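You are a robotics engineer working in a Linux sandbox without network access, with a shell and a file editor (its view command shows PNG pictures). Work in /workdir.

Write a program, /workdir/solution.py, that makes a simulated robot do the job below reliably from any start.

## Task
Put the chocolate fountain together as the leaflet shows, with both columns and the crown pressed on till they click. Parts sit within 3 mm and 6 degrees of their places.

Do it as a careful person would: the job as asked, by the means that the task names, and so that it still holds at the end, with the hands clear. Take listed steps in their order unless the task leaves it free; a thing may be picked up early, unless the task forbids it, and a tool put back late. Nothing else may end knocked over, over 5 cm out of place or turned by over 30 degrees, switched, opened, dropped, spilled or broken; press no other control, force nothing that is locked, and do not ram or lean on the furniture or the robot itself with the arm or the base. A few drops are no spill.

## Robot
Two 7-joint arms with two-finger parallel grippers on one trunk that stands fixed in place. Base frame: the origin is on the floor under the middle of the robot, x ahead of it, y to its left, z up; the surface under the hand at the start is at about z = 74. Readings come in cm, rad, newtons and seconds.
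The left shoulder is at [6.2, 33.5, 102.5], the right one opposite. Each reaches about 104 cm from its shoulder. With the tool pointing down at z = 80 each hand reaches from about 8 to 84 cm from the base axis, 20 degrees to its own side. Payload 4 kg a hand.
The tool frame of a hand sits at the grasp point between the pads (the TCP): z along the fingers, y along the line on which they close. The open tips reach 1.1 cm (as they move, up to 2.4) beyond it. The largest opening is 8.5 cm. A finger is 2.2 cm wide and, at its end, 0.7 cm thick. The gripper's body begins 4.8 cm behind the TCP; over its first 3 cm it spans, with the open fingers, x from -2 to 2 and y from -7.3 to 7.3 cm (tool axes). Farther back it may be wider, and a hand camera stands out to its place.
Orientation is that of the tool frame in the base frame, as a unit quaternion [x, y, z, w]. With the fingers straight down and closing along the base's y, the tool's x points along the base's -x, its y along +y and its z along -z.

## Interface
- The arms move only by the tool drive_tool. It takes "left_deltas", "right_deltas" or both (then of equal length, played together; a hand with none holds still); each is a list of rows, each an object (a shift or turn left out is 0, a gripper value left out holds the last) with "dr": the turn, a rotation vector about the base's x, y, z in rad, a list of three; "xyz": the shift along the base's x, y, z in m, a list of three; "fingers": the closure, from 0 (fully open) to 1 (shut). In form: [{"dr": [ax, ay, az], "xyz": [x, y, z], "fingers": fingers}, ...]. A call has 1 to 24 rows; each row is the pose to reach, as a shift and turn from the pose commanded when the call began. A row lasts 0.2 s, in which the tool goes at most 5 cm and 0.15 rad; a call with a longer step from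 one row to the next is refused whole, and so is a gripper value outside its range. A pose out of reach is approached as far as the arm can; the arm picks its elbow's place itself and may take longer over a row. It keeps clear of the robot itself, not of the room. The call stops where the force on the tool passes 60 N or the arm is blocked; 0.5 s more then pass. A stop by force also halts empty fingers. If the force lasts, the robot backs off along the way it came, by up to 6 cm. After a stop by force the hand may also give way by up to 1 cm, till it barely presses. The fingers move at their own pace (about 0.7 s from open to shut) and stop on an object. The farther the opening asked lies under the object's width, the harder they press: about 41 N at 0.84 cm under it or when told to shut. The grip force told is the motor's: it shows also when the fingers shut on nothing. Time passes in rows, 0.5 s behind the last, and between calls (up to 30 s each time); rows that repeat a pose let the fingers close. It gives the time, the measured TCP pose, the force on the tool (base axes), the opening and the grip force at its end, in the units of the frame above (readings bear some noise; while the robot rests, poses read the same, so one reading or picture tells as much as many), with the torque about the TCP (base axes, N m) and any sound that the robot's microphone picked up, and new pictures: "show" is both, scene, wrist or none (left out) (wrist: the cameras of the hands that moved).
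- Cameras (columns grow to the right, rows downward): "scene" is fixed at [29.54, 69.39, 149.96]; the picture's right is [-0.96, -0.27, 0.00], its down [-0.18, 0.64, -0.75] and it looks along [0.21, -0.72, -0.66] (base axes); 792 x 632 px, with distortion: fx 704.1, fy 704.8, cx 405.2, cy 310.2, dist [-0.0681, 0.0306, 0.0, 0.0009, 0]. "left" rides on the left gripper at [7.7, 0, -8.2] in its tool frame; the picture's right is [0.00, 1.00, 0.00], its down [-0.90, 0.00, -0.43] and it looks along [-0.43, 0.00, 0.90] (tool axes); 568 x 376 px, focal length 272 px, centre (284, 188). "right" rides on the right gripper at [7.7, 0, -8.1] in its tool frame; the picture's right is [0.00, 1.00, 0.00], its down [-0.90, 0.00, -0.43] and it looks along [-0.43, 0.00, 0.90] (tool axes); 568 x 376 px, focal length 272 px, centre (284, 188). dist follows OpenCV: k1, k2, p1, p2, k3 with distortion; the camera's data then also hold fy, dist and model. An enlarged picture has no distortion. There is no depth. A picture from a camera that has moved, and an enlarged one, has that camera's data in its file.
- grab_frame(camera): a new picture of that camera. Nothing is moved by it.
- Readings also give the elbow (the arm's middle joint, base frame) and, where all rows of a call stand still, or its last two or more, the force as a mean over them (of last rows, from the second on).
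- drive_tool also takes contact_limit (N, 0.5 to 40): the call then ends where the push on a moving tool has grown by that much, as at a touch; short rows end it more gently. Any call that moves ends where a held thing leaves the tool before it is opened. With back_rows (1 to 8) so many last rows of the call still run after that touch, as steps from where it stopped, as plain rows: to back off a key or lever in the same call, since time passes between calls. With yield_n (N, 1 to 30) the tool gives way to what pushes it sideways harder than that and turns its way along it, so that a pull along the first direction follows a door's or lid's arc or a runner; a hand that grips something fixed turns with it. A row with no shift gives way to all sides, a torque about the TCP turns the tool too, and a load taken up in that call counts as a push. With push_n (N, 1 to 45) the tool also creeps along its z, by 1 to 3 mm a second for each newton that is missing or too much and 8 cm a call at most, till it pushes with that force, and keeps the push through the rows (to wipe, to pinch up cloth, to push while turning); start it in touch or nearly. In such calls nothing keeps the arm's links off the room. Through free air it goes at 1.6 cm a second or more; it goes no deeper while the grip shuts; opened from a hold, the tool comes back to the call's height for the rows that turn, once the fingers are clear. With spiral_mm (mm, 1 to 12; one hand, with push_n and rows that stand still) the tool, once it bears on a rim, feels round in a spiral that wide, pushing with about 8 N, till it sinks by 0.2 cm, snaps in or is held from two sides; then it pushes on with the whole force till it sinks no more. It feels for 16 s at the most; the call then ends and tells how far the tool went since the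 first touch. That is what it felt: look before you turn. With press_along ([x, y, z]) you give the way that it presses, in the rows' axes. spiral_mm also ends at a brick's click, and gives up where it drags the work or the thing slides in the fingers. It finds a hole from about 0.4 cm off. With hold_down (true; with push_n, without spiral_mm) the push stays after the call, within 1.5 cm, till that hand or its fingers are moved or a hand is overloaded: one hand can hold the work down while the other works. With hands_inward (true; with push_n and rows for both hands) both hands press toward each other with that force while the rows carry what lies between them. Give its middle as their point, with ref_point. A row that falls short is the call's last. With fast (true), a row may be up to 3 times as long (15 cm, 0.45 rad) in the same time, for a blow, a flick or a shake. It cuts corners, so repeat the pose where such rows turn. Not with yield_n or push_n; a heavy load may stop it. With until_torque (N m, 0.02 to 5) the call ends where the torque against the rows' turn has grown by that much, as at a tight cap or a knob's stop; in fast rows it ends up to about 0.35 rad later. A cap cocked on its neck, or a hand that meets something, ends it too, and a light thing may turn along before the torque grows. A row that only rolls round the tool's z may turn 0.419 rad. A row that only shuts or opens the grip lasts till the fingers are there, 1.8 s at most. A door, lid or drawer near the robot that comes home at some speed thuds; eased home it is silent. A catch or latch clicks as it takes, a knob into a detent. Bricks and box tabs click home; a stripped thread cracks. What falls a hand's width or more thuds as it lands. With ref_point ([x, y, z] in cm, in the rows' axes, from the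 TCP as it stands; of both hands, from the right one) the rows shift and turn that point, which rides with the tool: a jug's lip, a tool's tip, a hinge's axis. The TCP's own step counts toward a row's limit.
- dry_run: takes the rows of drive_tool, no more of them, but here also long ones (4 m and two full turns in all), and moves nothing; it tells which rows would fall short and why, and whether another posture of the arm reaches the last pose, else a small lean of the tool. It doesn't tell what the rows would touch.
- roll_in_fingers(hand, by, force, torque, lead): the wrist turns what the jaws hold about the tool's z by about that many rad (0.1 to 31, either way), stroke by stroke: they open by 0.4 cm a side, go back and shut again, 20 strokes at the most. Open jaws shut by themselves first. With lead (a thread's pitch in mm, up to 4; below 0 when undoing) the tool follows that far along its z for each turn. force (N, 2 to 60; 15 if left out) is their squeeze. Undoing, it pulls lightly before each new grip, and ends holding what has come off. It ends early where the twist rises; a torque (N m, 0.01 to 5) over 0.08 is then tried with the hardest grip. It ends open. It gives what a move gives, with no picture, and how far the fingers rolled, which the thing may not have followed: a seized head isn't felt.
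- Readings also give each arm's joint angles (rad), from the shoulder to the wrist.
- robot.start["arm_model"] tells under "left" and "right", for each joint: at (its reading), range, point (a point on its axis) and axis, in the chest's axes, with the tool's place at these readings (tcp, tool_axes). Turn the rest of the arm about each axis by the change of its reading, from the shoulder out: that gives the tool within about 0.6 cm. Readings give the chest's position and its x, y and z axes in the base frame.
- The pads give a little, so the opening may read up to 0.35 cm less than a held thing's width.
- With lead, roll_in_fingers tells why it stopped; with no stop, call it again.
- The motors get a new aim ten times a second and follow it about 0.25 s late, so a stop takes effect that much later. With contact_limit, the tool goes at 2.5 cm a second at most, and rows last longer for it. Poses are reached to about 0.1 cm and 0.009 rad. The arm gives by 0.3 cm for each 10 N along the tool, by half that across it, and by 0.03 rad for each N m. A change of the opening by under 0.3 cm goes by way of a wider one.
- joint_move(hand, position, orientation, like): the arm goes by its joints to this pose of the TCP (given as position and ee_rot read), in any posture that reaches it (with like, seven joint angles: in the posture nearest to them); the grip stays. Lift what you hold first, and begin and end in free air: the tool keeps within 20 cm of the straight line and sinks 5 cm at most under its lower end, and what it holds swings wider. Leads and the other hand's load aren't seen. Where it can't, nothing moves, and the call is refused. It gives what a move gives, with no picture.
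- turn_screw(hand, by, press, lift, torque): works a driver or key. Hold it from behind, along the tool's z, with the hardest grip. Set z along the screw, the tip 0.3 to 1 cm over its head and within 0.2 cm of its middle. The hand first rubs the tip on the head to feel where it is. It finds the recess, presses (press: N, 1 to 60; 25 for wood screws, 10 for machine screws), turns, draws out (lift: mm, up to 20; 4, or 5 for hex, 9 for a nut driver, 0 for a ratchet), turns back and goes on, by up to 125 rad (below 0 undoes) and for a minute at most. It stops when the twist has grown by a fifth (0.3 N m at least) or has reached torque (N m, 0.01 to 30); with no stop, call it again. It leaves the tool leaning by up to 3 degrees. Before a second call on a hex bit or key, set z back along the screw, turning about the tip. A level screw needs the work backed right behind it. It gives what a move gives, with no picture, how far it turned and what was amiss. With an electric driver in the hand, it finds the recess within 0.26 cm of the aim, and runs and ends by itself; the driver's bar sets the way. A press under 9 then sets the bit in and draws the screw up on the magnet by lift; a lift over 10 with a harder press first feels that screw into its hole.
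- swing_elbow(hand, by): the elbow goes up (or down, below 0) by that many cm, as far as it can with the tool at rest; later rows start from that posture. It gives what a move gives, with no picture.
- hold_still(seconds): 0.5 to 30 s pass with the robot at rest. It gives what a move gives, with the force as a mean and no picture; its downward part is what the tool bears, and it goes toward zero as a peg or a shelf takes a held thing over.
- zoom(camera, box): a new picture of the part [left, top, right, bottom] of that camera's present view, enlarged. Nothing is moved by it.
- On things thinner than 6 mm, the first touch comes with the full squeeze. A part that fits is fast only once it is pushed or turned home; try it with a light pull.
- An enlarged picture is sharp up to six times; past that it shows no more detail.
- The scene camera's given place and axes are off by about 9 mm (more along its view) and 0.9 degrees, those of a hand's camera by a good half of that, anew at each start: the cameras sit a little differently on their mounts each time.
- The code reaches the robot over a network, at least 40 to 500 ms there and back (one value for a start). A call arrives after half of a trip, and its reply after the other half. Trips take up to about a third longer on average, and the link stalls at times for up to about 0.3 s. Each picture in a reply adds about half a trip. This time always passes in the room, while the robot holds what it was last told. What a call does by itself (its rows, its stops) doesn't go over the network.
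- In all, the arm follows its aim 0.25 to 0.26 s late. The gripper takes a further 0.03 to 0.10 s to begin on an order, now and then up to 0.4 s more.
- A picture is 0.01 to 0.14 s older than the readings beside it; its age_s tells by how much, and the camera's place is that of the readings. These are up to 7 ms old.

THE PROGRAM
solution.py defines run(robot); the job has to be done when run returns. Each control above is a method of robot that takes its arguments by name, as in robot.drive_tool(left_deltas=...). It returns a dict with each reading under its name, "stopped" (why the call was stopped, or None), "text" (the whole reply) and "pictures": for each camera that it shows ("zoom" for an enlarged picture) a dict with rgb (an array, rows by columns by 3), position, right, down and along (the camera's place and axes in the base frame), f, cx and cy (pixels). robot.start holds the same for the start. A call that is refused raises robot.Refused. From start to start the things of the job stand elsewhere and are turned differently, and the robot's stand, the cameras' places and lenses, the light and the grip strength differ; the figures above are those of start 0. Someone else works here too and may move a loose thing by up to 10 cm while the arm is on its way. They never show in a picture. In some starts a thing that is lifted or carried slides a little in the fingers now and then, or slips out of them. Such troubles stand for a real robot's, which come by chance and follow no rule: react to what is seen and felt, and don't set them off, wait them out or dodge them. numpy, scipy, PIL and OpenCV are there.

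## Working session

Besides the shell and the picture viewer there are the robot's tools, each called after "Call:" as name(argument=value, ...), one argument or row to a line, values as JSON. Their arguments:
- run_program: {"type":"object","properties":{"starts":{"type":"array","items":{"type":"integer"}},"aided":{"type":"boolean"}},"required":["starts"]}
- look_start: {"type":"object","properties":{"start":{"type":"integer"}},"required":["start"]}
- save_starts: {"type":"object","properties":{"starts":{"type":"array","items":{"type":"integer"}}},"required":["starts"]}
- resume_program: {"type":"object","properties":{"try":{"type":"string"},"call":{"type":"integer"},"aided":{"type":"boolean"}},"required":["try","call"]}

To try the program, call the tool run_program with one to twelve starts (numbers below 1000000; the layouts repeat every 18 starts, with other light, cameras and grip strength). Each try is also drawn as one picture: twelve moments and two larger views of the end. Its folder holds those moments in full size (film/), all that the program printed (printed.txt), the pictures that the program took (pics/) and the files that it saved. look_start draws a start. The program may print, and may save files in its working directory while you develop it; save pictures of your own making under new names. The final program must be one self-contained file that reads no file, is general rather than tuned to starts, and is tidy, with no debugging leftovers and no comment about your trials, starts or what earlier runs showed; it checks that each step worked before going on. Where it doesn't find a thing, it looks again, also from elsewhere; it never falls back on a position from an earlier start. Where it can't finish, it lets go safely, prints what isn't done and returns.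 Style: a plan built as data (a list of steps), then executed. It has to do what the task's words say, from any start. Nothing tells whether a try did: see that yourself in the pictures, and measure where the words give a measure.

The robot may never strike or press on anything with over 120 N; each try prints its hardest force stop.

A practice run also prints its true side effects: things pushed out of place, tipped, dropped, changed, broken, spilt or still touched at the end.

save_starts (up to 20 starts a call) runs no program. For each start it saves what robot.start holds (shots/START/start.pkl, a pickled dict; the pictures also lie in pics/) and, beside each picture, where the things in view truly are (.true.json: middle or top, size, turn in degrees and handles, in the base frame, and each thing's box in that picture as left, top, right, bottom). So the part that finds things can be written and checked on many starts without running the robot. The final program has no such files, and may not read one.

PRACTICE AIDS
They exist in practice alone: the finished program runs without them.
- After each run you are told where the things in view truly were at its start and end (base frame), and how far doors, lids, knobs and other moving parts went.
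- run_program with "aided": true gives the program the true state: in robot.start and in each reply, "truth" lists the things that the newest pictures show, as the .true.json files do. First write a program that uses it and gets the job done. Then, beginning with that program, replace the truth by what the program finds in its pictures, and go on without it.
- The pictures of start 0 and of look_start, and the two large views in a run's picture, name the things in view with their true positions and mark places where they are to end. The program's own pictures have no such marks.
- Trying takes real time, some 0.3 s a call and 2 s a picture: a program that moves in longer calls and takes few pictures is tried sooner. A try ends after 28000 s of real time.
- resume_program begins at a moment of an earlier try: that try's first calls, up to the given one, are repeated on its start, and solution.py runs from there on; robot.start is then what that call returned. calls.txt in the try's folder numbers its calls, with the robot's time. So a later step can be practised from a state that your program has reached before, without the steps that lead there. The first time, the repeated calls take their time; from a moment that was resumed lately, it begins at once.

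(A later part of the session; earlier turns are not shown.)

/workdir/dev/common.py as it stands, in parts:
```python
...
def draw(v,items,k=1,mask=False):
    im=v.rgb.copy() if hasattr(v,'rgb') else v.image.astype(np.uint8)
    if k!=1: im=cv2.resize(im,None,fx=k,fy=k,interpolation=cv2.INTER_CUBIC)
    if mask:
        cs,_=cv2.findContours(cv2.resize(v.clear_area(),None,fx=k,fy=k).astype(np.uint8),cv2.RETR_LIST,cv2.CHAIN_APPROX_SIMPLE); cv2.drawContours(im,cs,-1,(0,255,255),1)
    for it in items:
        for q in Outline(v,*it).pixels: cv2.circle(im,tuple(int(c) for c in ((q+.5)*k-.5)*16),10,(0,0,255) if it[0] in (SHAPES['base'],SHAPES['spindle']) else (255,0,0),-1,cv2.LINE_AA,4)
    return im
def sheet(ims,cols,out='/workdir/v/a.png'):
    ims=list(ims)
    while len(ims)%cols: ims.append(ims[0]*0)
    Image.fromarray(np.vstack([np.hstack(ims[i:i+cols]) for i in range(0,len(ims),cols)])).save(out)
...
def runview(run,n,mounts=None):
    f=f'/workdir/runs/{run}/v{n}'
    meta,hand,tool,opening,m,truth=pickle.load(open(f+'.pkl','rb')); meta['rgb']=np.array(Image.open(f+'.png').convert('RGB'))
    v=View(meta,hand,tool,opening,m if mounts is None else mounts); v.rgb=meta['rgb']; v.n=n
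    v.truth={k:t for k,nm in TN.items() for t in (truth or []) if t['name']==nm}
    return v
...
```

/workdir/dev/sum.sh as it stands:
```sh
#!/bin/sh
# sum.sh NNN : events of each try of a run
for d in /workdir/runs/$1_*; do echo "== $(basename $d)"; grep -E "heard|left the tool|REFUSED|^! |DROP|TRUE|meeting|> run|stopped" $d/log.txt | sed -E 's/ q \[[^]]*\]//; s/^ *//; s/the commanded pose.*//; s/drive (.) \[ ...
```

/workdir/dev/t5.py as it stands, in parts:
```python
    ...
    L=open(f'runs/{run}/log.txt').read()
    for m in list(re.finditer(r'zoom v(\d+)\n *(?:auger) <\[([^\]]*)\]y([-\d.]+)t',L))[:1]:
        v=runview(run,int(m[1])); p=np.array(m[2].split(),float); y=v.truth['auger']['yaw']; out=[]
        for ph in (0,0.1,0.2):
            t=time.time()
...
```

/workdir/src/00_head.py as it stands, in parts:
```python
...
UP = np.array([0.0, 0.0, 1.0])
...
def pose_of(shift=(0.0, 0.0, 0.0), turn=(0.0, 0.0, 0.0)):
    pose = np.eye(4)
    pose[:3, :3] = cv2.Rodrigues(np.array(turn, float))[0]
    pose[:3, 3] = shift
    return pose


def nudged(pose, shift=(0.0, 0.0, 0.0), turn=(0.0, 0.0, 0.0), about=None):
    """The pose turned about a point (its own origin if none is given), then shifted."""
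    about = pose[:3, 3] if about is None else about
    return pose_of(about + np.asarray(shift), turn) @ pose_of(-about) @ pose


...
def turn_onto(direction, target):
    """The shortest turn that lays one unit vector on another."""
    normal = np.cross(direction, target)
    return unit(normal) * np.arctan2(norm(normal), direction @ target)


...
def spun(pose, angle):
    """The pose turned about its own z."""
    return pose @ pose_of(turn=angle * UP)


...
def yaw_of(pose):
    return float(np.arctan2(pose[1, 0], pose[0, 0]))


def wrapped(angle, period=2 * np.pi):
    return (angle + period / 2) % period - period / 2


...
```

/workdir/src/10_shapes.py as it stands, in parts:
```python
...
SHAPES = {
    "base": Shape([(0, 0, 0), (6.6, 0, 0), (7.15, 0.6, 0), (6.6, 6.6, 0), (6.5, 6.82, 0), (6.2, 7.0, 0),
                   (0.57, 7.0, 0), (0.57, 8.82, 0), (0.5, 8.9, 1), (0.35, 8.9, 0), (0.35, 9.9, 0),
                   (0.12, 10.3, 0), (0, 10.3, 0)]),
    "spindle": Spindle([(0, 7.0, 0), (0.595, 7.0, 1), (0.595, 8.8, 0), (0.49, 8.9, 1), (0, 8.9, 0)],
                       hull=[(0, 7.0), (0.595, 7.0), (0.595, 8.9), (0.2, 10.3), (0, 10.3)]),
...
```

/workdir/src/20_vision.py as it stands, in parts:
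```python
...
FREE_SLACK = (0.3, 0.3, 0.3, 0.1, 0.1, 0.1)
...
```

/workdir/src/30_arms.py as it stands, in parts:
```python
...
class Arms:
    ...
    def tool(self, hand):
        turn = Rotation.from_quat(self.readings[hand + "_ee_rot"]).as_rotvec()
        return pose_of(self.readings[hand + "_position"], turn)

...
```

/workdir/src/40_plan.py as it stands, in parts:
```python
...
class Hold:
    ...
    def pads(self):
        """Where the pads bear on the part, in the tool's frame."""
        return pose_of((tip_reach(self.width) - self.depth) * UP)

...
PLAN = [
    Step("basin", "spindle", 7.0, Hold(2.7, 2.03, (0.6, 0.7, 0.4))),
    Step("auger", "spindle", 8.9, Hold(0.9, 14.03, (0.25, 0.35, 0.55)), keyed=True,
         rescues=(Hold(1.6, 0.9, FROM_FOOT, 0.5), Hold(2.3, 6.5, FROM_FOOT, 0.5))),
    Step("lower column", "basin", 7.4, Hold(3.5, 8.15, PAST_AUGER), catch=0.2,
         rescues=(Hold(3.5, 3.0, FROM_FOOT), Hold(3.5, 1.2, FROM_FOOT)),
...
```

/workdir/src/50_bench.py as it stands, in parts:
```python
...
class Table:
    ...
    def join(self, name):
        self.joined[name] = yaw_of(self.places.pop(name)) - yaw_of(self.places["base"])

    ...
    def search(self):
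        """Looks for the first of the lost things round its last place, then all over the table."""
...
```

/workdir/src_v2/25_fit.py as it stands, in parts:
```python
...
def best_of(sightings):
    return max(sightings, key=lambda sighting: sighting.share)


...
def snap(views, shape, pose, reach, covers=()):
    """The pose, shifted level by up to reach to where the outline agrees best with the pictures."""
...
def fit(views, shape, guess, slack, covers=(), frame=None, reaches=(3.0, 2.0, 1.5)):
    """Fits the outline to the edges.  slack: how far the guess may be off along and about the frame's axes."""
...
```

Call:
run_program(
  starts=[10,14,15],
  aided=true,
)

```text
start 10: the program ran to its end; ended at 1737 s after 1007 calls; force stops 0; side effects: none; picture: runs/030_start10/film.png
truly, at the start (base frame, cm): fountain base middle [58.2, -1.7, 79.1], turned -177.0 degrees; fountain basin middle [60.7, 18.0, 76.0], turned -98.0 degrees; fountain auger middle [44.6, 3.6, 82.7], turned -95.0 degrees; large fountain tier middle [63.7, -21.5, 75.6], turned -93.0 degrees; middle fountain tier middle [45.0, -37.1, 76.0], turned -104.0 degrees; small fountain tier middle [45.9, -21.6, 75.2], turned -56.0 degrees; lower fountain column middle [41.4, 27.9, 78.7], turned 47.0 degrees; upper fountain column middle [53.3, 34.9, 77.9], turned 146.0 degrees; fountain crown middle [60.2, -40.0, 75.3], turned 78.0 degrees; peg stand middle [44.6, 3.6, 75.4], turned -95.0 degrees; fountain leaflet middle [82.2, -2.2, 87.3], turned -90.0 degrees
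truly, at the end (base frame, cm): fountain base middle [58.2, -1.7, 79.1], turned -177.0 degrees; fountain basin middle [58.3, -2.0, 83.0], turned -123.0 degrees; fountain auger middle [58.2, -1.9, 90.2], turned -86.0 degrees; large fountain tier middle [58.3, -2.0, 86.8], turned -137.0 degrees; middle fountain tier middle [58.3, -2.0, 92.0], turned -157.0 degrees; small fountain tier middle [58.3, -1.9, 94.4], turned 22.0 degrees; lower fountain column middle [58.3, -2.0, 86.2], turned 179.0 degrees; upper fountain column middle [58.3, -2.0, 93.3], turned 123.0 degrees; fountain crown middle [58.3, -2.0, 97.3], turned 31.0 degrees; toadstool biscuit middle [53.7, 54.5, 77.9], turned -90.0 degrees; short fir biscuit middle [58.7, 54.5, 78.7], turned -90.0 degrees; pointed fir biscuit middle [63.7, 54.5, 79.5], turned -90.0 degrees; wafer roll middle [48.7, 54.5, 76.3], turned -90.0 degrees; toadstool lock pin middle [54.8, -77.1, 77.0], turned -90.0 degrees; short biscuit rack middle [56.2, 54.5, 75.0], turned -90.0 degrees; pin block middle [54.8, -77.1, 75.7], turned -90.0 degrees
auger: the auger isn't where it was
auger: dev drop
auger: it isn't between the fingers
auger: the auger isn't where it was
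auger: the auger isn't where it was
auger: it doesn't sit square on the spindle
lower column: dev drop
upper column: dev drop
crown: dev drop
The fountain is together.

start 14: the program ran to its end; ended at 869 s after 405 calls; force stops 0; side effects: none; picture: runs/030_start14/film.png
truly, at the start (base frame, cm): fountain base middle [61.4, 1.2, 79.1], turned -141.0 degrees; fountain basin middle [58.9, 27.9, 76.0], turned -18.0 degrees; fountain auger middle [44.4, 9.9, 82.7], turned -73.0 degrees; large fountain tier middle [61.3, -26.5, 75.6], turned 134.0 degrees; middle fountain tier middle [44.8, -35.4, 76.0], turned -79.0 degrees; small fountain tier middle [44.2, -6.5, 75.2], turned 112.0 degrees; lower fountain column middle [41.4, 41.2, 78.7], turned 56.0 degrees; upper fountain column middle [42.2, 30.7, 77.9], turned -60.0 degrees; fountain crown middle [59.1, -42.6, 75.3], turned -159.0 degrees; peg stand middle [44.4, 9.9, 75.4], turned -73.0 degrees; fountain leaflet middle [83.6, -3.0, 87.3], turned -90.0 degrees
truly, at the end (base frame, cm): fountain base middle [61.4, 1.2, 79.1], turned -141.0 degrees; fountain basin middle [61.6, 1.0, 83.0], turned -75.0 degrees; fountain auger middle [60.9, 4.0, 84.0], turned -74.0 degrees; large fountain tier middle [61.3, -26.5, 75.6], turned 134.0 degrees; middle fountain tier middle [44.8, -35.4, 76.0], turned -79.0 degrees; small fountain tier middle [44.2, -6.5, 75.2], turned 112.0 degrees; lower fountain column middle [41.4, 41.2, 78.7], turned 56.0 degrees; upper fountain column middle [42.2, 30.7, 77.9], turned -60.0 degrees; fountain crown middle [59.1, -42.6, 75.3], turned -159.0 degrees; toadstool biscuit middle [53.7, 54.5, 77.9], turned -90.0 degrees; short fir biscuit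 middle [58.7, 54.5, 78.7], turned -90.0 degrees; pointed fir biscuit middle [63.7, 54.5, 79.5], turned -90.0 degrees; wafer roll middle [48.7, 54.5, 76.3], turned -90.0 degrees; toadstool lock pin middle [54.8, -77.1, 77.0], turned -90.0 degrees; short biscuit rack middle [56.2, 54.5, 75.0], turned -90.0 degrees; pin block middle [54.8, -77.1, 75.7], turned -90.0 degrees
auger: dev drop
auger: the robot refused joint_move
auger: it isn't between the fingers
auger: it isn't where it was
auger: it doesn't sit on its seat
auger: no hand can grip it where it is
auger: no hand can grip it where it is
auger: no hand can grip it where it is
auger: no hand can grip it where it is
Not done: auger, lower column, large tier, upper column, middle tier, small tier, crown.

start 15: the program ran to its end; ended at 1148 s after 607 calls; force stops 0; side effects: cf upper on the floor; picture: runs/030_start15/film.png
truly, at the start (base frame, cm): fountain base middle [56.8, 3.8, 79.1], turned -62.0 degrees; fountain basin middle [56.1, 31.4, 76.0], turned -169.0 degrees; fountain auger middle [38.5, 12.1, 82.7], turned -107.0 degrees; large fountain tier middle [52.8, -17.1, 75.6], turned 155.0 degrees; middle fountain tier middle [46.0, -40.9, 76.0], turned 85.0 degrees; small fountain tier middle [35.7, -16.1, 75.2], turned -71.0 degrees; lower fountain column middle [40.1, -2.6, 78.7], turned -113.0 degrees; upper fountain column middle [38.8, 39.4, 77.9], turned -32.0 degrees; fountain crown middle [71.2, -36.7, 75.3], turned 167.0 degrees; peg stand middle [38.5, 12.1, 75.4], turned -107.0 degrees; fountain leaflet middle [78.6, -3.0, 87.3], turned -90.0 degrees
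truly, at the end (base frame, cm): fountain base middle [56.8, 3.8, 79.1], turned -62.0 degrees; fountain basin middle [57.0, 3.8, 83.0], turned 135.0 degrees; fountain auger middle [57.0, 3.9, 90.2], turned 30.0 degrees; large fountain tier middle [57.0, 3.9, 86.8], turned -154.0 degrees; middle fountain tier middle [46.0, -40.9, 76.0], turned 85.0 degrees; small fountain tier middle [35.7, -16.1, 75.2], turned -71.0 degrees; lower fountain column middle [57.0, 3.8, 86.2], turned -111.0 degrees; upper fountain column middle [21.8, 19.4, 2.0], turned -26.0 degrees; fountain crown middle [71.2, -36.7, 75.3], turned 167.0 degrees; short fir biscuit middle [53.7, 54.5, 78.7], turned -90.0 degrees; toadstool biscuit middle [48.7, 54.5, 77.9], turned -90.0 degrees; pointed fir biscuit middle [58.7, 54.5, 79.5], turned -90.0 degrees; wafer roll middle [43.7, 54.5, 76.3], turned -90.0 degrees; short biscuit rack middle [51.2, 54.5, 75.0], turned -90.0 degrees; toadstool lock pin middle [49.8, -77.1, 77.0], turned -90.0 degrees; gingerbread roof panel middle [42.7, 69.8, 75.1], turned -90.0 degrees
auger: dev drop
auger: it doesn't sit square on the spindle
lower column: it slipped out of the fingers
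upper column: dev drop
upper column: the upper column is nowhere to be seen
Not done: upper column, middle tier, small tier, crown.
```

```bash
cd /workdir; dev/sum.sh 030 | grep -v "^$" | cut -c1-150; awk '/DROP auger/,/> run lower/' runs/030_start10/log.txt | grep -E "cost|between|confirm auger|examine <|in hand|above end|after|^!|spindle <" | sed 's/^ *//; s/ moved.*//' | cut -c1-140
```

```text
== 030_start10
bas aug 
   ! run Trouble("the auger isn't where it was")
   TRUE auger ((44.600,3.600,82.700),0,-95.000) FOUND [44.63  3.61 82.66] [44.64  3.6  75.36]y-94.6t0.1
aug 
   DROP auger [ 54.76  -0.34 104.08]y-25.9t170.2
   ! run Trouble('dev drop')
   TRUE auger ((57.000,-5.700,84.000),76,32.000) FOUND [56.99 -5.71 83.96] [52.42 -0.33 82.1 ]y39.0t75.2
aug 
   ! run Trouble("it isn't between the fingers")
aug 
   ! run Trouble("the auger isn't where it was")
aug 
   ! run Trouble("the auger isn't where it was")
aug 
   meeting -0.584 [ 50.13 -39.67  84.28]y-33.0t18.1
   #343 r [57.7  -1.79 99.26] F [0.8 0.3 0.9] w 0.860 g 34 | r6 TOUCH
   #356 r [57.69 -1.94 99.18] F [-0.5  0.5  0.4] w 0.860 g 34 | r7 TOUCH
   #371 r [57.78 -1.69 99.27] F [ 0.1 -0.6  0.9] w 0.860 g 33 | r6 TOUCH
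   ! run Trouble("it doesn't sit square on the spindle")
aug low 
   DROP lower column [ 51.31   4.31 100.57]y-2.4t158.5
   ! run Trouble('dev drop')
   TRUE lower column ((40.200,13.900,76.100),85,-1.000) FOUND [40.24 13.87 76.08] [43.61 10.55 75.7 ]y41.1t85.3
low (snap#536) lar upp 
   DROP upper column [52.91 30.55 85.2 ]y-41.5t149.5
   ! run Trouble('dev drop')
   TRUE upper column ((45.100,31.000,76.000),94,68.000) FOUND [45.09 30.93 76.02] [48.89 30.01 76.27]y86.3t93.7
upp 
   meeting -0.960 [ 48.59 -33.83  90.78]y106.2t86.1
(snap#692) mid 
   #725 r [57.41 -2.21 94.55] F [-0.3  0.   0.4] w 4.220 g 33 | heard: pop
(snap#789) sma cro 
   DROP crown [ 53.54  -3.76 104.35]y-4.0t127.3
   #850 r [ 53.54  -3.78 104.35] F [-0.2  0.7  0.6] w 7.100 g 0 | heard: thud
   ! run Trouble('dev drop')
   TRUE crown ((44.900,-4.400,75.300),0,108.000) FOUND [44.9  -4.48 75.3 ] [44.9  -4.48 74.  ]y0.3t0.1
cro (snap#934) 
   #935 r [ 58.14  -2.01 102.04] F [0.1 0.4 0.2] w 4.710 g 0 | heard: pop
(snap#996) 
== 030_start14
bas aug 
   DROP auger [ 54.81   3.74 103.98]y-13.7t160.6
   ! run Trouble('dev drop')
   TRUE auger ((62.800,5.500,84.300),73,137.000) FOUND [62.86  5.44 84.28] [57.81  0.62 82.14]y137.4t73.0
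aug 
   REFUSED joint_move Trouble('the robot refused joint_move')
   ! run Trouble('the robot refused joint_move')
aug 
   ! run Trouble("it isn't between the fingers")
aug 
   ! run Trouble("it isn't where it was")
   TRUE auger ((66.200,2.900,84.200),74,164.000) FOUND [66.23  2.87 84.11] [64.97 -4.05 82.14]y163.5t74.3
aug 
   ! run Trouble("it doesn't sit on its seat")
   TRUE auger ((60.900,4.000,84.000),77,-74.000) FOUND [60.96  4.03 84.  ] [67.68  1.78 82.25]y-77.7t76.2
aug 
   ! run Trouble('no hand can grip it where it is')
   TRUE auger ((60.900,4.000,84.000),77,-74.000) FOUND [60.95  4.02 83.95] [67.67  1.75 82.23]y-75.7t76.4
aug 
   ! run Trouble('no hand can grip it where it is')
   TRUE auger ((60.900,4.000,84.000),77,-74.000) FOUND [60.94  4.03 83.96] [67.66  1.77 82.22]y-76.7t76.2
aug 
   ! run Trouble('no hand can grip it where it is')
   TRUE auger ((60.900,4.000,84.000),77,-74.000) FOUND [60.95  4.04 83.95] [67.67  1.78 82.22]y-75.1t76.3
aug 
   ! run Trouble('no hand can grip it where it is')
== 030_start15
bas aug 
   DROP auger [ 43.89   9.27 104.07]y-26.2t153.5
   #105 l [ 43.84   9.26 104.08] F [-0.1 -0.8  0.2] w 2.380 g 0 | heard: thud
   ! run Trouble('dev drop')
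   TRUE auger ((47.200,13.500,75.100),90,-8.000) FOUND [47.12 13.42 74.89] [46.16  6.18 74.92]y-7.1t90.2
aug 
   meeting -0.676 [50.51 28.28 87.68]y126.8t32.1
   ! run Trouble("it doesn't sit square on the spindle")
aug low 
   REFUSED drive_tool Trouble('it slipped out of the fingers')
   ! run Trouble('it slipped out of the fingers')
   TRUE lower column ((40.900,-2.200,78.700),0,-107.000) FOUND [40.89 -2.28 78.76] [40.89 -2.29 74.01]y-2.1t0.1
low (snap#342) lar 
   #384 r [56.33  3.76 90.18] F [-0.7  0.9  0.1] w 4.180 g 31 | r2 TOUCH
upp 
   DROP upper column [49.04 14.22 96.57]y-31.0t157.3
   #410 l [49.03 14.23 96.52] F [ 1.2  0.4 -0.1] w 4.910 g 0 | heard: thud
   #411 hold_ l []  -> [49.03 14.23 96.53] F [0.  0.5 0.2] w 4.910 g 0 | heard: thud, thud
   ! run Trouble('dev drop')
   ! search Trouble('the upper column is nowhere to be seen')
   TRUE upper column ((21.800,19.400,2.000),94,-26.000) FOUND
! run Trouble('dev drop')
examine <[52.39 -0.38 82.13]y41.9t75.5 255/500=0.50> <[52.36 -0.34 82.17]y29.8t75.2 1160/1755=0.66>
examine <[52.42 -0.33 82.1 ]y39.0t75.2 290/410=0.69>
examine <[52.35 -0.35 82.07]y35.2t75.9 285/486=0.58> <[52.37 -0.36 82.1 ]y33.6t76.0 844/1691=0.50>
examine <[52.41 -0.34 82.17]y40.7t75.5 308/428=0.71>
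cost 3.547 right 14.030 lean 0.550
confirm auger <[51.94  0.07 82.17]y40.7t75.5 59/91=0.60>
between <[51.99  0.05 82.17]y40.7t75.5 16/125=0.12> [ 0.05 -0.02  0.  ]
! close_in Trouble("it isn't between the fingers")
! approach Trouble("it isn't between the fingers")
! run Trouble("it isn't between the fingers")
examine <[52.61 -0.09 82.03]y30.5t75.5 289/492=0.58> <[52.6  -0.09 82.14]y27.0t75.5 1063/1697=0.62>
examine <[52.61 -0.12 82.21]y37.0t75.7 292/414=0.69>
cost 7.286 right 14.030 lean 0.350
confirm auger <[52.12  0.41 82.21]y37.0t75.7 45/70=0.58>
! run Trouble("the auger isn't where it was")
examine <[52.6  -0.07 82.  ]y26.7t75.4 286/482=0.58> <[52.6  -0.08 82.1 ]y28.1t75.7 960/1695=0.56>
examine <[52.71 -0.08 81.99]y33.5t75.0 296/420=0.69>
cost 6.245 right 14.030 lean 0.350
confirm auger <[52.05  0.54 82.  ]y33.5t75.0 49/75=0.59>
! run Trouble("the auger isn't where it was")
examine <[52.63 -0.09 82.05]y33.7t75.7 282/491=0.57> <[52.62 -0.1  82.12]y36.3t75.0 977/1721=0.57>
examine <[52.66 -0.08 82.1 ]y35.0t75.2 294/422=0.68>
cost 8.658 left 6.500 lean 1.250
confirm auger <[52.77 -0.21 82.1 ]y35.0t75.2 190/320=0.58>
between <[52.76 -0.2  82.07]y35.0t75.2 339/534=0.63> [-0.01  0.01 -0.03]
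in hand <[52.76 -0.09 84.67]y35.0t75.4 291/432=0.66>
in hand <[ 50.02 -39.62  84.23]y-33.0t18.4 296/435=0.67>
between <[ 49.93 -39.52  84.26]y-33.1t18.4 98/230=0.41> [-0.08  0.06  0.  ]
in hand <[ 49.93 -39.57  84.23]y-33.1t18.3 451/585=0.76>
in hand <[55.78 -1.25 87.64]y-87.3t0.2 451/595=0.75>
in hand <[58.12 -1.98 85.8 ]y-87.3t0.3 456/600=0.75>
in hand <[58.23 -1.93 84.04]y-87.3t0.1 429/576=0.73>
above end 1.142 True
in hand <[58.19 -1.94 85.52]y-87.3t0.1 438/567=0.76>
in hand <[58.24 -1.94 85.34]y-72.4t0.3 447/573=0.77>
in hand <[58.2  -1.94 83.75]y-72.4t0.2 426/563=0.75>
above end 0.853 True
in hand <[58.1  -2.03 85.53]y-72.5t0.1 420/583=0.71>
in hand <[58.16 -1.93 85.64]y-102.1t0.4 480/585=0.81>
in hand <[58.26 -1.92 83.91]y-102.0t0.1 481/572=0.83>
above end 1.012 True
in hand <[58.1  -1.94 85.53]y-102.1t0.2 468/583=0.79>
in hand <[58.04 -1.95 85.54]y-57.3t0.4 406/566=0.71>
above end 0.063 True
after <[58.08 -1.71 82.87]y-57.5t1.2 56/102=0.51> [-0.08  0.25 -0.03]
examine <[58.27 -1.92 82.87]y-90.4t0.2 234/331=0.69> <[58.26 -1.94 82.82]y-87.4t0.3 1022/1353=0.75>
examine <[58.22 -1.92 82.97]y-92.1t0.3 465/527=0.87>
! run Trouble("it doesn't sit square on the spindle")
examine <[58.27 -1.93 82.86]y-75.2t0.1 235/327=0.70> <[58.26 -1.95 82.79]y-86.3t0.3 1034/1346=0.76>
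examine <[58.22 -1.92 82.93]y-89.7t0.2 466/521=0.88>
cost 0.001 right 14.030 lean 0.250
confirm auger <[58.23 -1.91 82.93]y-89.7t0.2 73/129=0.53>
between <[58.21 -1.9  82.93]y-89.7t0.2 153/248=0.60> [-0.02  0.01 -0.01]
in hand <[58.19 -1.94 82.9 ]y-89.7t0.4 497/631=0.78>
in hand <[58.17 -1.92 82.89]y-87.2t0.1 483/635=0.75>
above end -0.003 True
after <[58.2  -1.89 82.87]y-87.2t0.2 79/129=0.58> [ 0.04  0.06 -0.03]
examine <[58.24 -1.98 82.84]y-89.3t0.3 216/326=0.65> <[58.21 -2.   82.77]y-82.7t0.3 1022/1348=0.75>
examine <[58.17 -1.96 82.95]y-85.4t0.1 470/522=0.89>
```

```bash
cd /workdir && awk '/DROP auger/,/no hand can/' runs/030_start14/log.txt | grep -E -B4 "REFUSED" | sed 's/^ *//' | cut -c1-200;  awk '/DROP auger/,/no hand can/' runs/030_start14/log.txt | grep -E -B1 "cost|between <|confirm auger|in hand|above end|after|^!|post <" | grep -vE "^--|drive|examine True" | sed 's/^ *//' | cut -c1-150 | head -48
```

```text
#139 drive l [ 8.79  6.89 -3.43]  -> [57.29  7.99 97.1 ]y27.4t160.7 F [0.3 0.3 0.2] w 8.520 g 0 q [ 0.62  0.94  0.24  0.67  0.02  1.81 -0.93]
#140 drive l [8.79 6.89 0.  ]  -> [60.4  10.4  96.97]y25.1t159.2 F [0.1 0.  0. ] w 8.520 g 0 q [ 0.28  1.12 -0.22  0.31  0.02  2.04 -0.83] | left hand out of reach, approached as far as the arm can: r
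#141 drive l [3.3  2.58 0.  ]  -> [63.69 12.94 97.02]y14.5t152.2 F [-0.3 -0.7 -0.2] w 8.520 g 0 q [-0.08  0.83 -0.41  1.01 -0.18  1.33 -0.46]
#142 drive l [ 0.    0.   14.01]  -> [ 63.62  13.18 111.21]y14.6t152.2 F [ 0.3  0.  -0.3] w 8.520 g 0 q [-0.02  0.81 -0.4   0.59 -0.2   1.74 -0.6 ]
REFUSED joint_move Trouble('the robot refused joint_move')
! run Trouble('dev drop')
cost 2.848 left 14.030 lean 0.550
> let_go
! run Trouble('the robot refused joint_move')
cost 2.676 left 14.030 lean 0.550
confirm crown <[ 59.19 -42.64  74.03]y0.0t0.0 36/67=0.48>
confirm auger <[57.91  0.68 82.14]y136.0t72.9 93/156=0.57>
#173 grab v59
between <[57.85  0.76 82.15]y136.0t72.9 9/112=0.07> [-0.07  0.09 -0.  ]
! run Trouble("it isn't between the fingers")
> let_go
! run Trouble("it isn't where it was")
cost 2.312 left 14.030 lean 0.250
confirm base <[61.6   1.01 74.  ]y39.1t0.0 342/465=0.72>
confirm auger <[64.87 -4.34 82.11]y163.0t74.1 49/77=0.58>
#236 grab v84
between <[64.84 -4.32 82.13]y163.0t74.1 66/121=0.51> [-0.02  0.03  0.01]
#240 zoom v86
in hand <[58.86 -2.7  84.88]y143.2t76.0 77/163=0.45> moved [-1.07 -0.04  0.1 ] [  0.11 -21.49   0.06]
#245 zoom v88
in hand <[59.03  2.14 87.61]y129.1t0.2 191/405=0.46> moved [-0.04  0.1   0.04] [-0.19  0.12 -0.12]
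#246 zoom v89
post <[61.47  1.14 74.03]y39.1t0.0 33/270=0.12>
#250 zoom v91
in hand <[61.57  1.07 86.01]y128.9t0.2 158/376=0.41> moved [ 0.06 -0.05 -0.04] [ 0.06 -0.02  0.03]
#251 zoom v92
post <[61.62  0.96 74.03]y39.1t0.0 0/0=0.00>
above end -0.024 True
#261 grab v93
after <[61.72  0.89 82.93]y128.9t0.9 15/121=0.12> [ 0.1  -0.07  0.  ]
! check Trouble("it doesn't sit on its seat")
! run Trouble("it doesn't sit on its seat")
cost inf left 14.030 lean 0.250
```

```bash
cd /workdir && sed -n '/#130 /,/#139 /p;/#232 /,/#262 /p' runs/030_start14/log.txt | grep -E "drive|look_at|swing" | sed 's/^ *//' | cut -c1-190; python3 - <<'E'
exec(open('/workdir/dev/common.py').read())
sheet([runview('030_start14',n).rgb for n in (59,84,85,87,90,93)],3)
for n in (84,85,87,90): print(runview('030_start14',n).truth.get('auger'))
E
```

```text
#131 drive l [ 1.69 -9.49  0.  ]  -> [ 58.52   7.96 101.83]y-23.7t161.8 F [ 0.4 -0.1 -0.6] w 8.520 g 0 q [ 0.42  0.46 -0.01  1.41 -0.04  0.96  0.02]
#132 drive l [ 0.21 -1.19  4.04]  -> [ 58.5    6.82 105.83]y-17.3t159.7 F [-0.4  0.2  0.5] w 8.520 g 0
#135 drive l [-9.46 -5.48 -5.37]  -> [ 49.17   1.38 100.62]y14.0t131.1 F [-0.2 -0.7 -0.4] w 8.520 g 0 q [ 1.46  0.52  0.56  1.74  0.75  0.87 -1.74]
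#136 drive l [-0.63 -0.37  0.  ]  -> [ 48.52   1.08 100.46]y17.3t128.6 F [-0.4  0.4 -0.5] w 8.520 g 0
#139 drive l [ 8.79  6.89 -3.43]  -> [57.29  7.99 97.1 ]y27.4t160.7 F [0.3 0.3 0.2] w 8.520 g 0 q [ 0.62  0.94  0.24  0.67  0.02  1.81 -0.93]
#233 drive l [ 0.26 -6.82 -1.84] {contact_limit:6} -> [66.91 10.59 86.34]y4.4t105.9 F [-0.4  0.3  0.1] w 2.740 g 0
#234 drive l [ 0.18 -0.2   0.01] {contact_limit:10} -> [67.12 10.35 86.5 ]y4.4t105.9 F [ 0.3 -1.1 -1. ] w 2.740 g 0
#235 drive l [ 0.01 -0.01 -0.12] {contact_limit:10} -> [67.14 10.39 86.29]y4.4t105.9 F [ 0.1 -0.3  0.4] w 2.740 g 0
#237 drive l []  -> [67.17 10.45 86.37]y4.4t105.9 F [1.  1.8 2.3] w 0.890 g 34
#238 drive l [0.  0.  2.5]  -> [67.16 10.46 88.78]y4.4t106.0 F [-0.2  0.1  1.2] w 0.890 g 35 q [-0.15  1.13 -0.07  1.28 -1.31  1.35  0.84]
#241 drive l [0.   0.   3.42]  -> [67.27 10.25 92.17]y4.4t106.0 F [-0.6  0.9 -0.6] w 0.890 g 34
#242 drive l [-5.64 -5.56 10.08]  -> [ 61.53   5.04 102.41]y-12.7t161.1 F [0.1 0.1 0.2] w 0.890 g 35 q [ 0.55  0.6   0.36  1.18 -0.48  1.2   0.11]
#243 drive l [-2.46 -2.57  1.31]  -> [ 59.05   2.29 103.71]y-24.5t144.1 F [0.4 0.4 0.1] w 0.890 g 34 q [ 0.87  0.37  0.44  1.66 -0.22  0.53  0.08]
#247 drive l [ 2.59 -1.18  0.  ]  -> [ 61.72   1.13 103.46]y-24.6t144.1 F [ 1.3 -0.2  0.1] w 0.890 g 35
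#248 drive l [-0.07  0.   -1.54] {contact_limit:4} -> [ 61.55   1.18 102.04]y-24.6t144.1 F [-0.9 -0.8 -0.9] w 0.890 g 34
#252 drive l [ 0.04 -0.09  0.  ] {contact_limit:10} -> [ 61.62   1.06 102.07]y-24.6t144.1 F [-0.3 -0.7 -0.1] w 0.890 g 35
#253 drive l [-0.02  0.01 -1.42] {contact_limit:4} -> [ 61.55   1.15 100.66]y-24.6t144.1 F [ 0.   0.5 -0.6] w 0.890 g 35
#254 drive l [ 0.04 -0.06  0.  ] {contact_limit:10} -> [ 61.59   1.05 100.76]y-24.6t144.1 F [0.  0.1 0.6] w 0.890 g 36
#255 drive l [ 0.01  0.02 -0.08] {contact_limit:10} -> [ 61.66   1.09 100.63]y-24.6t144.1 F [ 0.3 -0.3 -0.1] w 0.890 g 35
#256 drive l [-0.05 -0.01  0.02] {contact_limit:10} -> [ 61.59   1.08 100.6 ]y-24.6t144.1 F [0.6 0.9 0.2] w 0.890 g 34
#257 drive l [ 0.01 -0.01  0.05] {contact_limit:10} -> [ 61.63   1.02 100.67]y-24.6t144.1 F [-0.2  0.5  0.1] w 0.890 g 35
#258 drive l [ 0.    0.   -1.72] {contact_limit:5} -> [61.6   1.01 98.93]y-24.6t144.1 F [-0.4 -0.2 -0.5] w 0.890 g 34
#259 drive l []  -> [61.61  1.01 98.96]y-24.6t144.1 F [-0.2  0.5 -0.8] w 2.720 g 0
#260 drive l [-3.71  1.76  5.67]  -> [ 57.69   2.71 104.52]y-24.6t144.1 F [-1.1 -0.3 -0.7] w 2.720 g 0 q [ 0.89  0.33  0.44  1.69 -0.19  0.53  0.04]
#262 drive l [-5.42 -6.91 -0.3 ]  -> [ 52.51  -4.24 104.42]y28.7t148.3 F [-0.8 -0.4 -0.7] w 2.720 g 0 q [ 1.38  0.73  0.9   1.16 -0.04  1.25 -1.18]
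{'name': 'fountain auger', 'centre': [66.2, 2.9, 84.2], 'size': [2.3, 2.3, 14.6], 'yaw': 164.0, 'tilt': 74, 'foot_top_z': [80.8, 87.6]}
{'name': 'fountain auger', 'centre': [66.0, 2.9, 86.7], 'size': [2.3, 2.3, 14.6], 'yaw': 162.0, 'tilt': 75, 'foot_top_z': [83.3, 90.0]}
{'name': 'fountain auger', 'centre': [61.8, 0.9, 96.4], 'size': [2.3, 2.3, 14.6], 'yaw': 130.0, 'tilt': 19, 'foot_top_z': [89.1, 103.8]}
{'name': 'fountain auger', 'centre': [64.3, -0.2, 94.8], 'size': [2.3, 2.3, 14.6], 'yaw': 130.0, 'tilt': 19, 'foot_top_z': [87.4, 102.2]}
```

View /workdir/v/a.png

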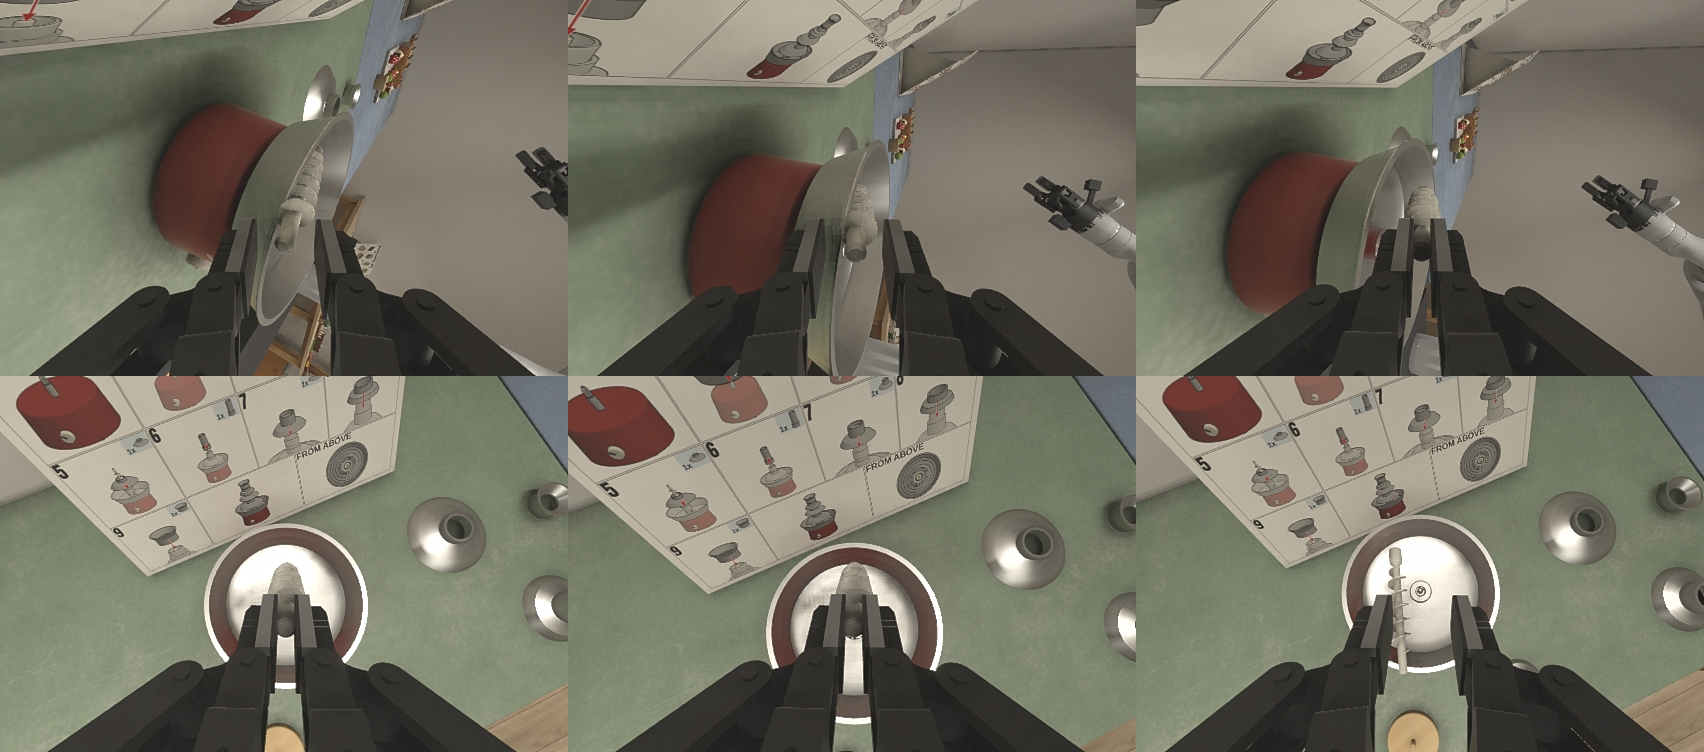

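```bash
cd /workdir && cat > dev/t11.py <<'E'
exec(open('/workdir/dev/common.py').read())
import re
A=SHAPES['auger']
def cases(pat='0[23][09]_*'):
    for d in sorted(glob.glob('/workdir/runs/'+pat)):
        L=open(d+'/log.txt').read()
        for m in re.finditer(r'> examine auger(.*?)< examine',L,re.S):
            ns=[int(x) for x in re.findall(r'(?:grab|zoom) v(\d+)',m.group(1))]
            vs=[runview(os.path.basename(d),n) for n in ns]; t=vs[0].truth['auger']
            if t['tilt']<3: yield os.path.basename(d),vs,t
if __name__=='__main__':
  ims=[]
  for r,vs,t in cases():
    P=pose_of([*t['centre'][:2],t['foot_top_z'][0]],np.radians(t['yaw'])*UP); out=[]
    cov=[(SHAPES['basin'],nudged(P,-1.9*UP))] if P[2,3]>80 else []
    for v in vs[1::2]:
        S=[fit([v],A,snap([v],A,spun(P,a),0.25,cov),FREE_SLACK,cov,reaches=(5,3,2,1.5)) for a in (-0.15,0,0.15)]
        out.append(' '.join(f"{np.degrees(wrapped(yaw_of(s.pose)-yaw_of(P))):5.1f}" for s in S)+f" ({best_of(S).share:.2f})")
        if len(ims)<6: ims.append(draw(v,[(A,best_of(S).pose,cov)]))
    print(r[-7:],vs[0].n,P[2,3],' | '.join(out))
  sheet(ims,3)
E
python3 dev/t11.py
```

```text
start10 24 75.4  -0.8  -0.4   0.1 (0.91) |  -1.7  -1.5   1.9 (0.91) |  -0.3   0.4   1.0 (0.90)
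start10 42 82.9   0.2   1.0   1.7 (0.90) |  -1.3  -1.1   2.3 (0.88) |  -0.9  -0.0   0.8 (0.89)
start23 24 75.4  -0.4   0.4   0.9 (0.91) |  -1.4   1.8   2.0 (0.92) |   0.5   1.1   1.9 (0.90)
start23 42 82.9  -0.0   0.5   1.2 (0.90) |  -1.5  -1.0   2.4 (0.89) |  -0.1   0.7   1.3 (0.87)
start10 24 75.4  -0.7  -0.3   0.2 (0.90) |  -2.0   1.7   1.7 (0.94) |  -0.2   0.4   1.0 (0.91)
start10 36 75.4  -0.9  -0.4   0.1 (0.90) |  -1.7   1.5   1.7 (0.94) |  -0.2   0.5   1.1 (0.91)
start10 44 75.4  -1.0  -0.5   0.1 (0.91) |  -2.2   1.9   2.2 (0.89) |  -0.4   0.3   0.9 (0.90)
start10 136 82.9  -0.0   0.5   1.3 (0.90) |  -1.4  -1.2   2.5 (0.89) |  -0.9   0.0   1.1 (0.88)
start10 142 82.9  -0.5   0.2   0.8 (0.91) |  -1.2  -0.9   2.4 (0.90) |  -1.1   0.0   0.8 (0.89)
start10 157 82.9   0.6   1.1   1.7 (0.91) |  -0.7  -0.5   3.0 (0.89) |  -0.3   0.3   1.1 (0.88)
start14 24 75.4  -1.0  -0.3   0.2 (0.90) |   1.6   1.8   2.3 (0.92) |  -0.3   0.5   1.1 (0.91)
start15 24 75.4   0.1   0.4   0.6 (0.92) |  -2.9  -1.1   2.5 (0.91) |   0.2   0.8   1.2 (0.90)
start15 68 82.9   0.5   1.3   2.1 (0.86) |  -0.9  -0.6  -0.4 (0.91) |  -0.5   0.2   0.9 (0.86)
start15 74 82.9  -0.2   0.6   1.4 (0.86) |  -4.3   2.6  -0.9 (0.90) |  -1.2  -0.3   0.3 (0.89)
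start15 89 82.9   0.9   1.9   2.5 (0.86) |  -0.2   0.2   0.4 (0.93) |  -0.7  -0.0   0.7 (0.89)
```

View /workdir/v/a.png

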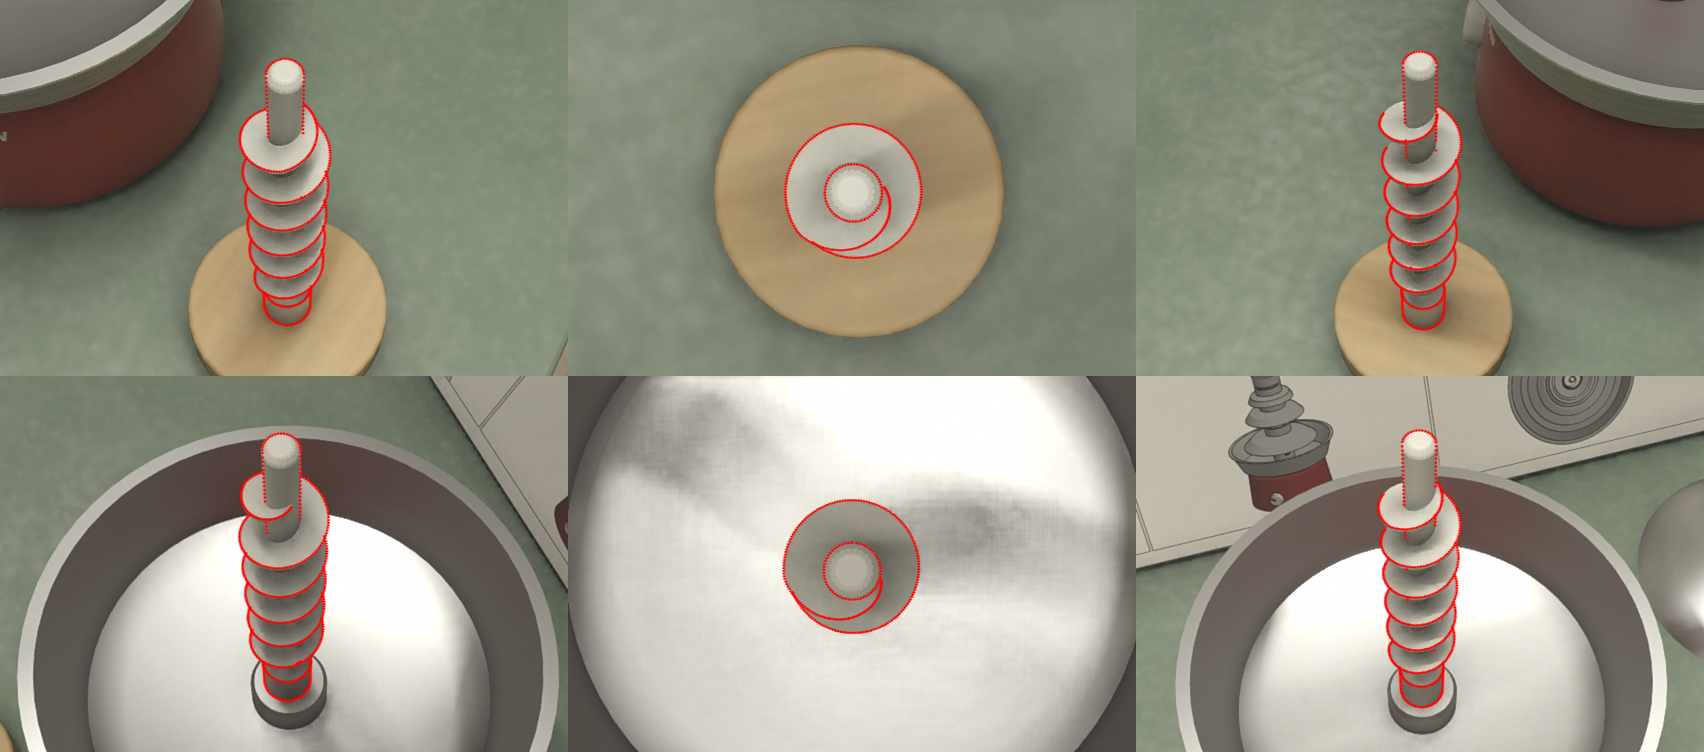

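```bash
cd /workdir && python3 - <<'E'
import re,glob,numpy as np
from collections import defaultdict
sh=defaultdict(list)
for f in sorted(glob.glob('/workdir/runs/0[123]*/log.txt')):
    part=''
    for l in open(f):
        if l.startswith('> run'): part=l[6:].strip()
        m=re.search(r'in hand <.* (\d+)/(\d+)=([\d.]+)> moved \[(.*?)\] \[(.*?)\]',l)
        if m:
            a=np.array(m[4].split(),float); b=np.array(m[5].split(),float); sh[part].append(float(m[3]))
            if abs(a).max()>0.22 or abs(b).max()>1.8: print(f[14:-8],part,m[2],m[3],a,b)
for k,v in sh.items(): print(k,len(v),np.percentile(v,[0,5,50]))
E
cat > dev/t12.py <<'E'
exec(open('/workdir/dev/common.py').read())
import re
A=SHAPES['auger']; H=PLAN[1].hold
E=[]
for d in sorted(glob.glob('/workdir/runs/02[39]_*')+glob.glob('/workdir/runs/030_*')):
    L=open(d+'/log.txt').read(); L=L[L.index('> run auger'):]; L=L[:L.index('> run lower')] if '> run lower' in L else L
    for n in re.findall(r'zoom v(\d+)\n(?: *<.*\n)? *in hand',L)[::2]:
        v=runview(os.path.basename(d),int(n)); t=v.truth.get('auger')
        if not t or t['tilt']>1: continue
        P=pose_of([*t['centre'][:2],t['foot_top_z'][0]],np.radians(t['yaw'])*UP); pads=v.tool@H.pads
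        out=[]
        for a in (-0.52,-0.26,0,0.26,0.52):
            g=snap([v],A,spun(P,a),0.15)
            for reaches in ((6,3,2),(3,2,1.5)):
                fr=nudged(pads,turn=turn_onto(pads[:3,2],-g[:3,2]))
                s=fit([v],A,g,(0.2,0.05,0.2,0.005,0.05,0.3),frame=fr,reaches=reaches); g=s.pose
            out+=[np.degrees(wrapped(yaw_of(s.pose)-yaw_of(P))),s.share]
        E.append(out); print(d[-11:],n,np.round(out[::2]),np.round(out[1::2],2))
E
python3 dev/t12.py | head -40
```

```text
022_start7 auger 1152 0.63 [-0.23 -0.    0.18] [-0.37  0.05 -0.11]
023_start12 lower column 258 0.60 [ 0.6   0.   -0.47] [-0.03 -1.01 -0.02]
023_start12 lower column 246 0.35 [-0.17  0.02 -1.1 ] [ -0.05 -10.75  -0.05]
023_start16 lower column 252 0.74 [ 0.11 -0.05 -0.25] [-0.06  0.2  -0.04]
023_start16 large tier 315 0.74 [-0.15 -0.01  0.28] [ 0.13 -0.08  0.09]
023_start27 upper column 258 0.77 [-0.41  0.06  0.13] [-0.01  2.8  -0.02]
023_start27 crown 344 0.70 [-0.09 -0.02 -0.13] [0.03 2.83 0.02]
023_start27 crown 352 0.75 [-0.02  0.06  0.03] [ 0.05 -1.97  0.03]
023_start29 middle tier 427 0.76 [-0.45  0.05  0.42] [0.22 3.11 0.14]
029_start10 crown 331 0.66 [ 0.02 -0.03 -0.06] [-0.02  1.91 -0.01]
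029_start10 crown 338 0.75 [-0.    0.02 -0.01] [ 0.03 -1.95  0.02]
029_start23 small tier 367 0.78 [-0.37  0.02  0.34] [ 0.03 -1.32  0.02]
030_start10 upper column 237 0.70 [ 0.19 -0.03 -0.26] [-0.36  0.16 -0.33]
030_start10 crown 343 0.79 [-0.04 -0.01 -0.02] [-0.01  2.01 -0.01]
030_start14 auger 163 0.45 [-1.07 -0.04  0.1 ] [  0.11 -21.49   0.06]
030_start15 auger 275 0.65 [-0.02  0.08  0.14] [-0.25  2.51  0.83]
030_start15 large tier 132 0.92 [-0.35  0.01  0.39] [ 0.07 -0.9   0.06]
basin 41 [0.8  0.82 0.89]
auger 94 [0.41  0.643 0.82 ]
lower column 61 [0.35 0.58 0.8 ]
large tier 51 [0.66  0.665 0.74 ]
upper column 44 [0.6  0.66 0.74]
middle tier 34 [0.65  0.729 0.8  ]
small tier 36 [0.64 0.68 0.73]
crown 45 [0.65  0.662 0.79 ]
023_start10 30 [-3. -3. -2. 10.  8.] [0.89 0.89 0.88 0.87 0.9 ]
023_start10 35 [-14.  26.  34.  36.  36.] [0.72 0.78 0.79 0.81 0.81]
023_start12 30 [-42.  -3.  -3.   2.   7.] [0.82 0.89 0.89 0.88 0.89]
023_start12 35 [-8.  2.  2. 29. 30.] [0.78 0.81 0.81 0.8  0.8 ]
023_start14 30 [-24.  24.  28.  30.  33.] [0.85 0.85 0.85 0.84 0.84]
023_start14 35 [-26.   9.  10.  34.  46.] [0.84 0.83 0.83 0.84 0.64]
023_start15 30 [ 3.  3. -1. 18. 18.] [0.86 0.86 0.82 0.86 0.86]
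023_start15 35 [ 7. 25. -3. 32. 33.] [0.84 0.83 0.85 0.84 0.84]
023_start16 30 [ 6.  6.  6.  6. 31.] [0.87 0.86 0.87 0.87 0.84]
023_start16 35 [ 4.  6.  5.  4. 34.] [0.83 0.81 0.82 0.83 0.82]
023_start17 30 [-43.   7.  -0.   7.  24.] [0.79 0.84 0.86 0.84 0.81]
023_start17 35 [ 6.  7. -0.  7. 41.] [0.83 0.84 0.83 0.83 0.81]
023_start23 30 [11. 26. 29. 32. 32.] [0.9  0.89 0.88 0.89 0.88]
023_start23 35 [-7. -6. -7. 27. 28.] [0.79 0.79 0.79 0.79 0.78]
023_start27 30 [16. 27. 30. 31. 32.] [0.83 0.83 0.85 0.85 0.85]
023_start27 35 [ 7. 26. 33. 34. 34.] [0.83 0.81 0.83 0.83 0.82]
023_start29 30 [-0.  4.  4. 28. 32.] [0.84 0.86 0.86 0.85 0.85]
023_start29 35 [ 2. -0. -0. -0. 38.] [0.74 0.73 0.73 0.73 0.76]
023_start31 39 [-2. -1. -2. -1. 29.] [0.8  0.8  0.8  0.8  0.82]
023_start31 44 [-14.   0.   0.   3.  31.] [0.74 0.79 0.78 0.79 0.77]
029_start10 34 [-4. -4. -4. 10. 11.] [0.85 0.86 0.86 0.85 0.86]
029_start10 39 [ 4.  5.  5.  5. 33.] [0.81 0.81 0.82 0.82 0.81]
029_start23 34 [19. 25. 29. 31. 32.] [0.88 0.89 0.9  0.89 0.9 ]
029_start23 39 [-6. -7. -7. 29. 29.] [0.79 0.79 0.78 0.78 0.78]
030_start10 54 [-3. -3. -3. 10. 10.] [0.87 0.87 0.87 0.87 0.87]
030_start10 109 [-1. -1. -0. 13. 22.] [0.76 0.76 0.79 0.77 0.77]
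030_start10 115 [-28.  -1.  -1.  -0.  22.] [0.7  0.78 0.77 0.77 0.74]
030_start10 119 [-25.   0.   1.   3.  19.] [0.71 0.76 0.76 0.79 0.76]
030_start10 124 [-2. -1. -0. -0. 22.] [0.7  0.72 0.75 0.75 0.74]
030_start10 129 [-18.  -1.  -1.  -1.  23.] [0.79 0.84 0.83 0.83 0.85]
030_start10 133 [-20.  -3.  -3.  -3.  20.] [0.73 0.75 0.76 0.76 0.76]
030_start10 154 [ 4.  3. -0.  2. 34.] [0.79 0.79 0.81 0.78 0.76]
030_start14 34 [24. 27. 30. 31. 30.] [0.86 0.86 0.86 0.86 0.86]
030_start15 34 [ 0.  0. -3. 15. 15.] [0.86 0.86 0.86 0.87 0.87]
030_start15 62 [-3. -3. -3. -3. 37.] [0.85 0.86 0.85 0.86 0.81]
030_start15 84 [ -8. -10. -10.   1.  28.] [0.84 0.84 0.84 0.84 0.84]
```

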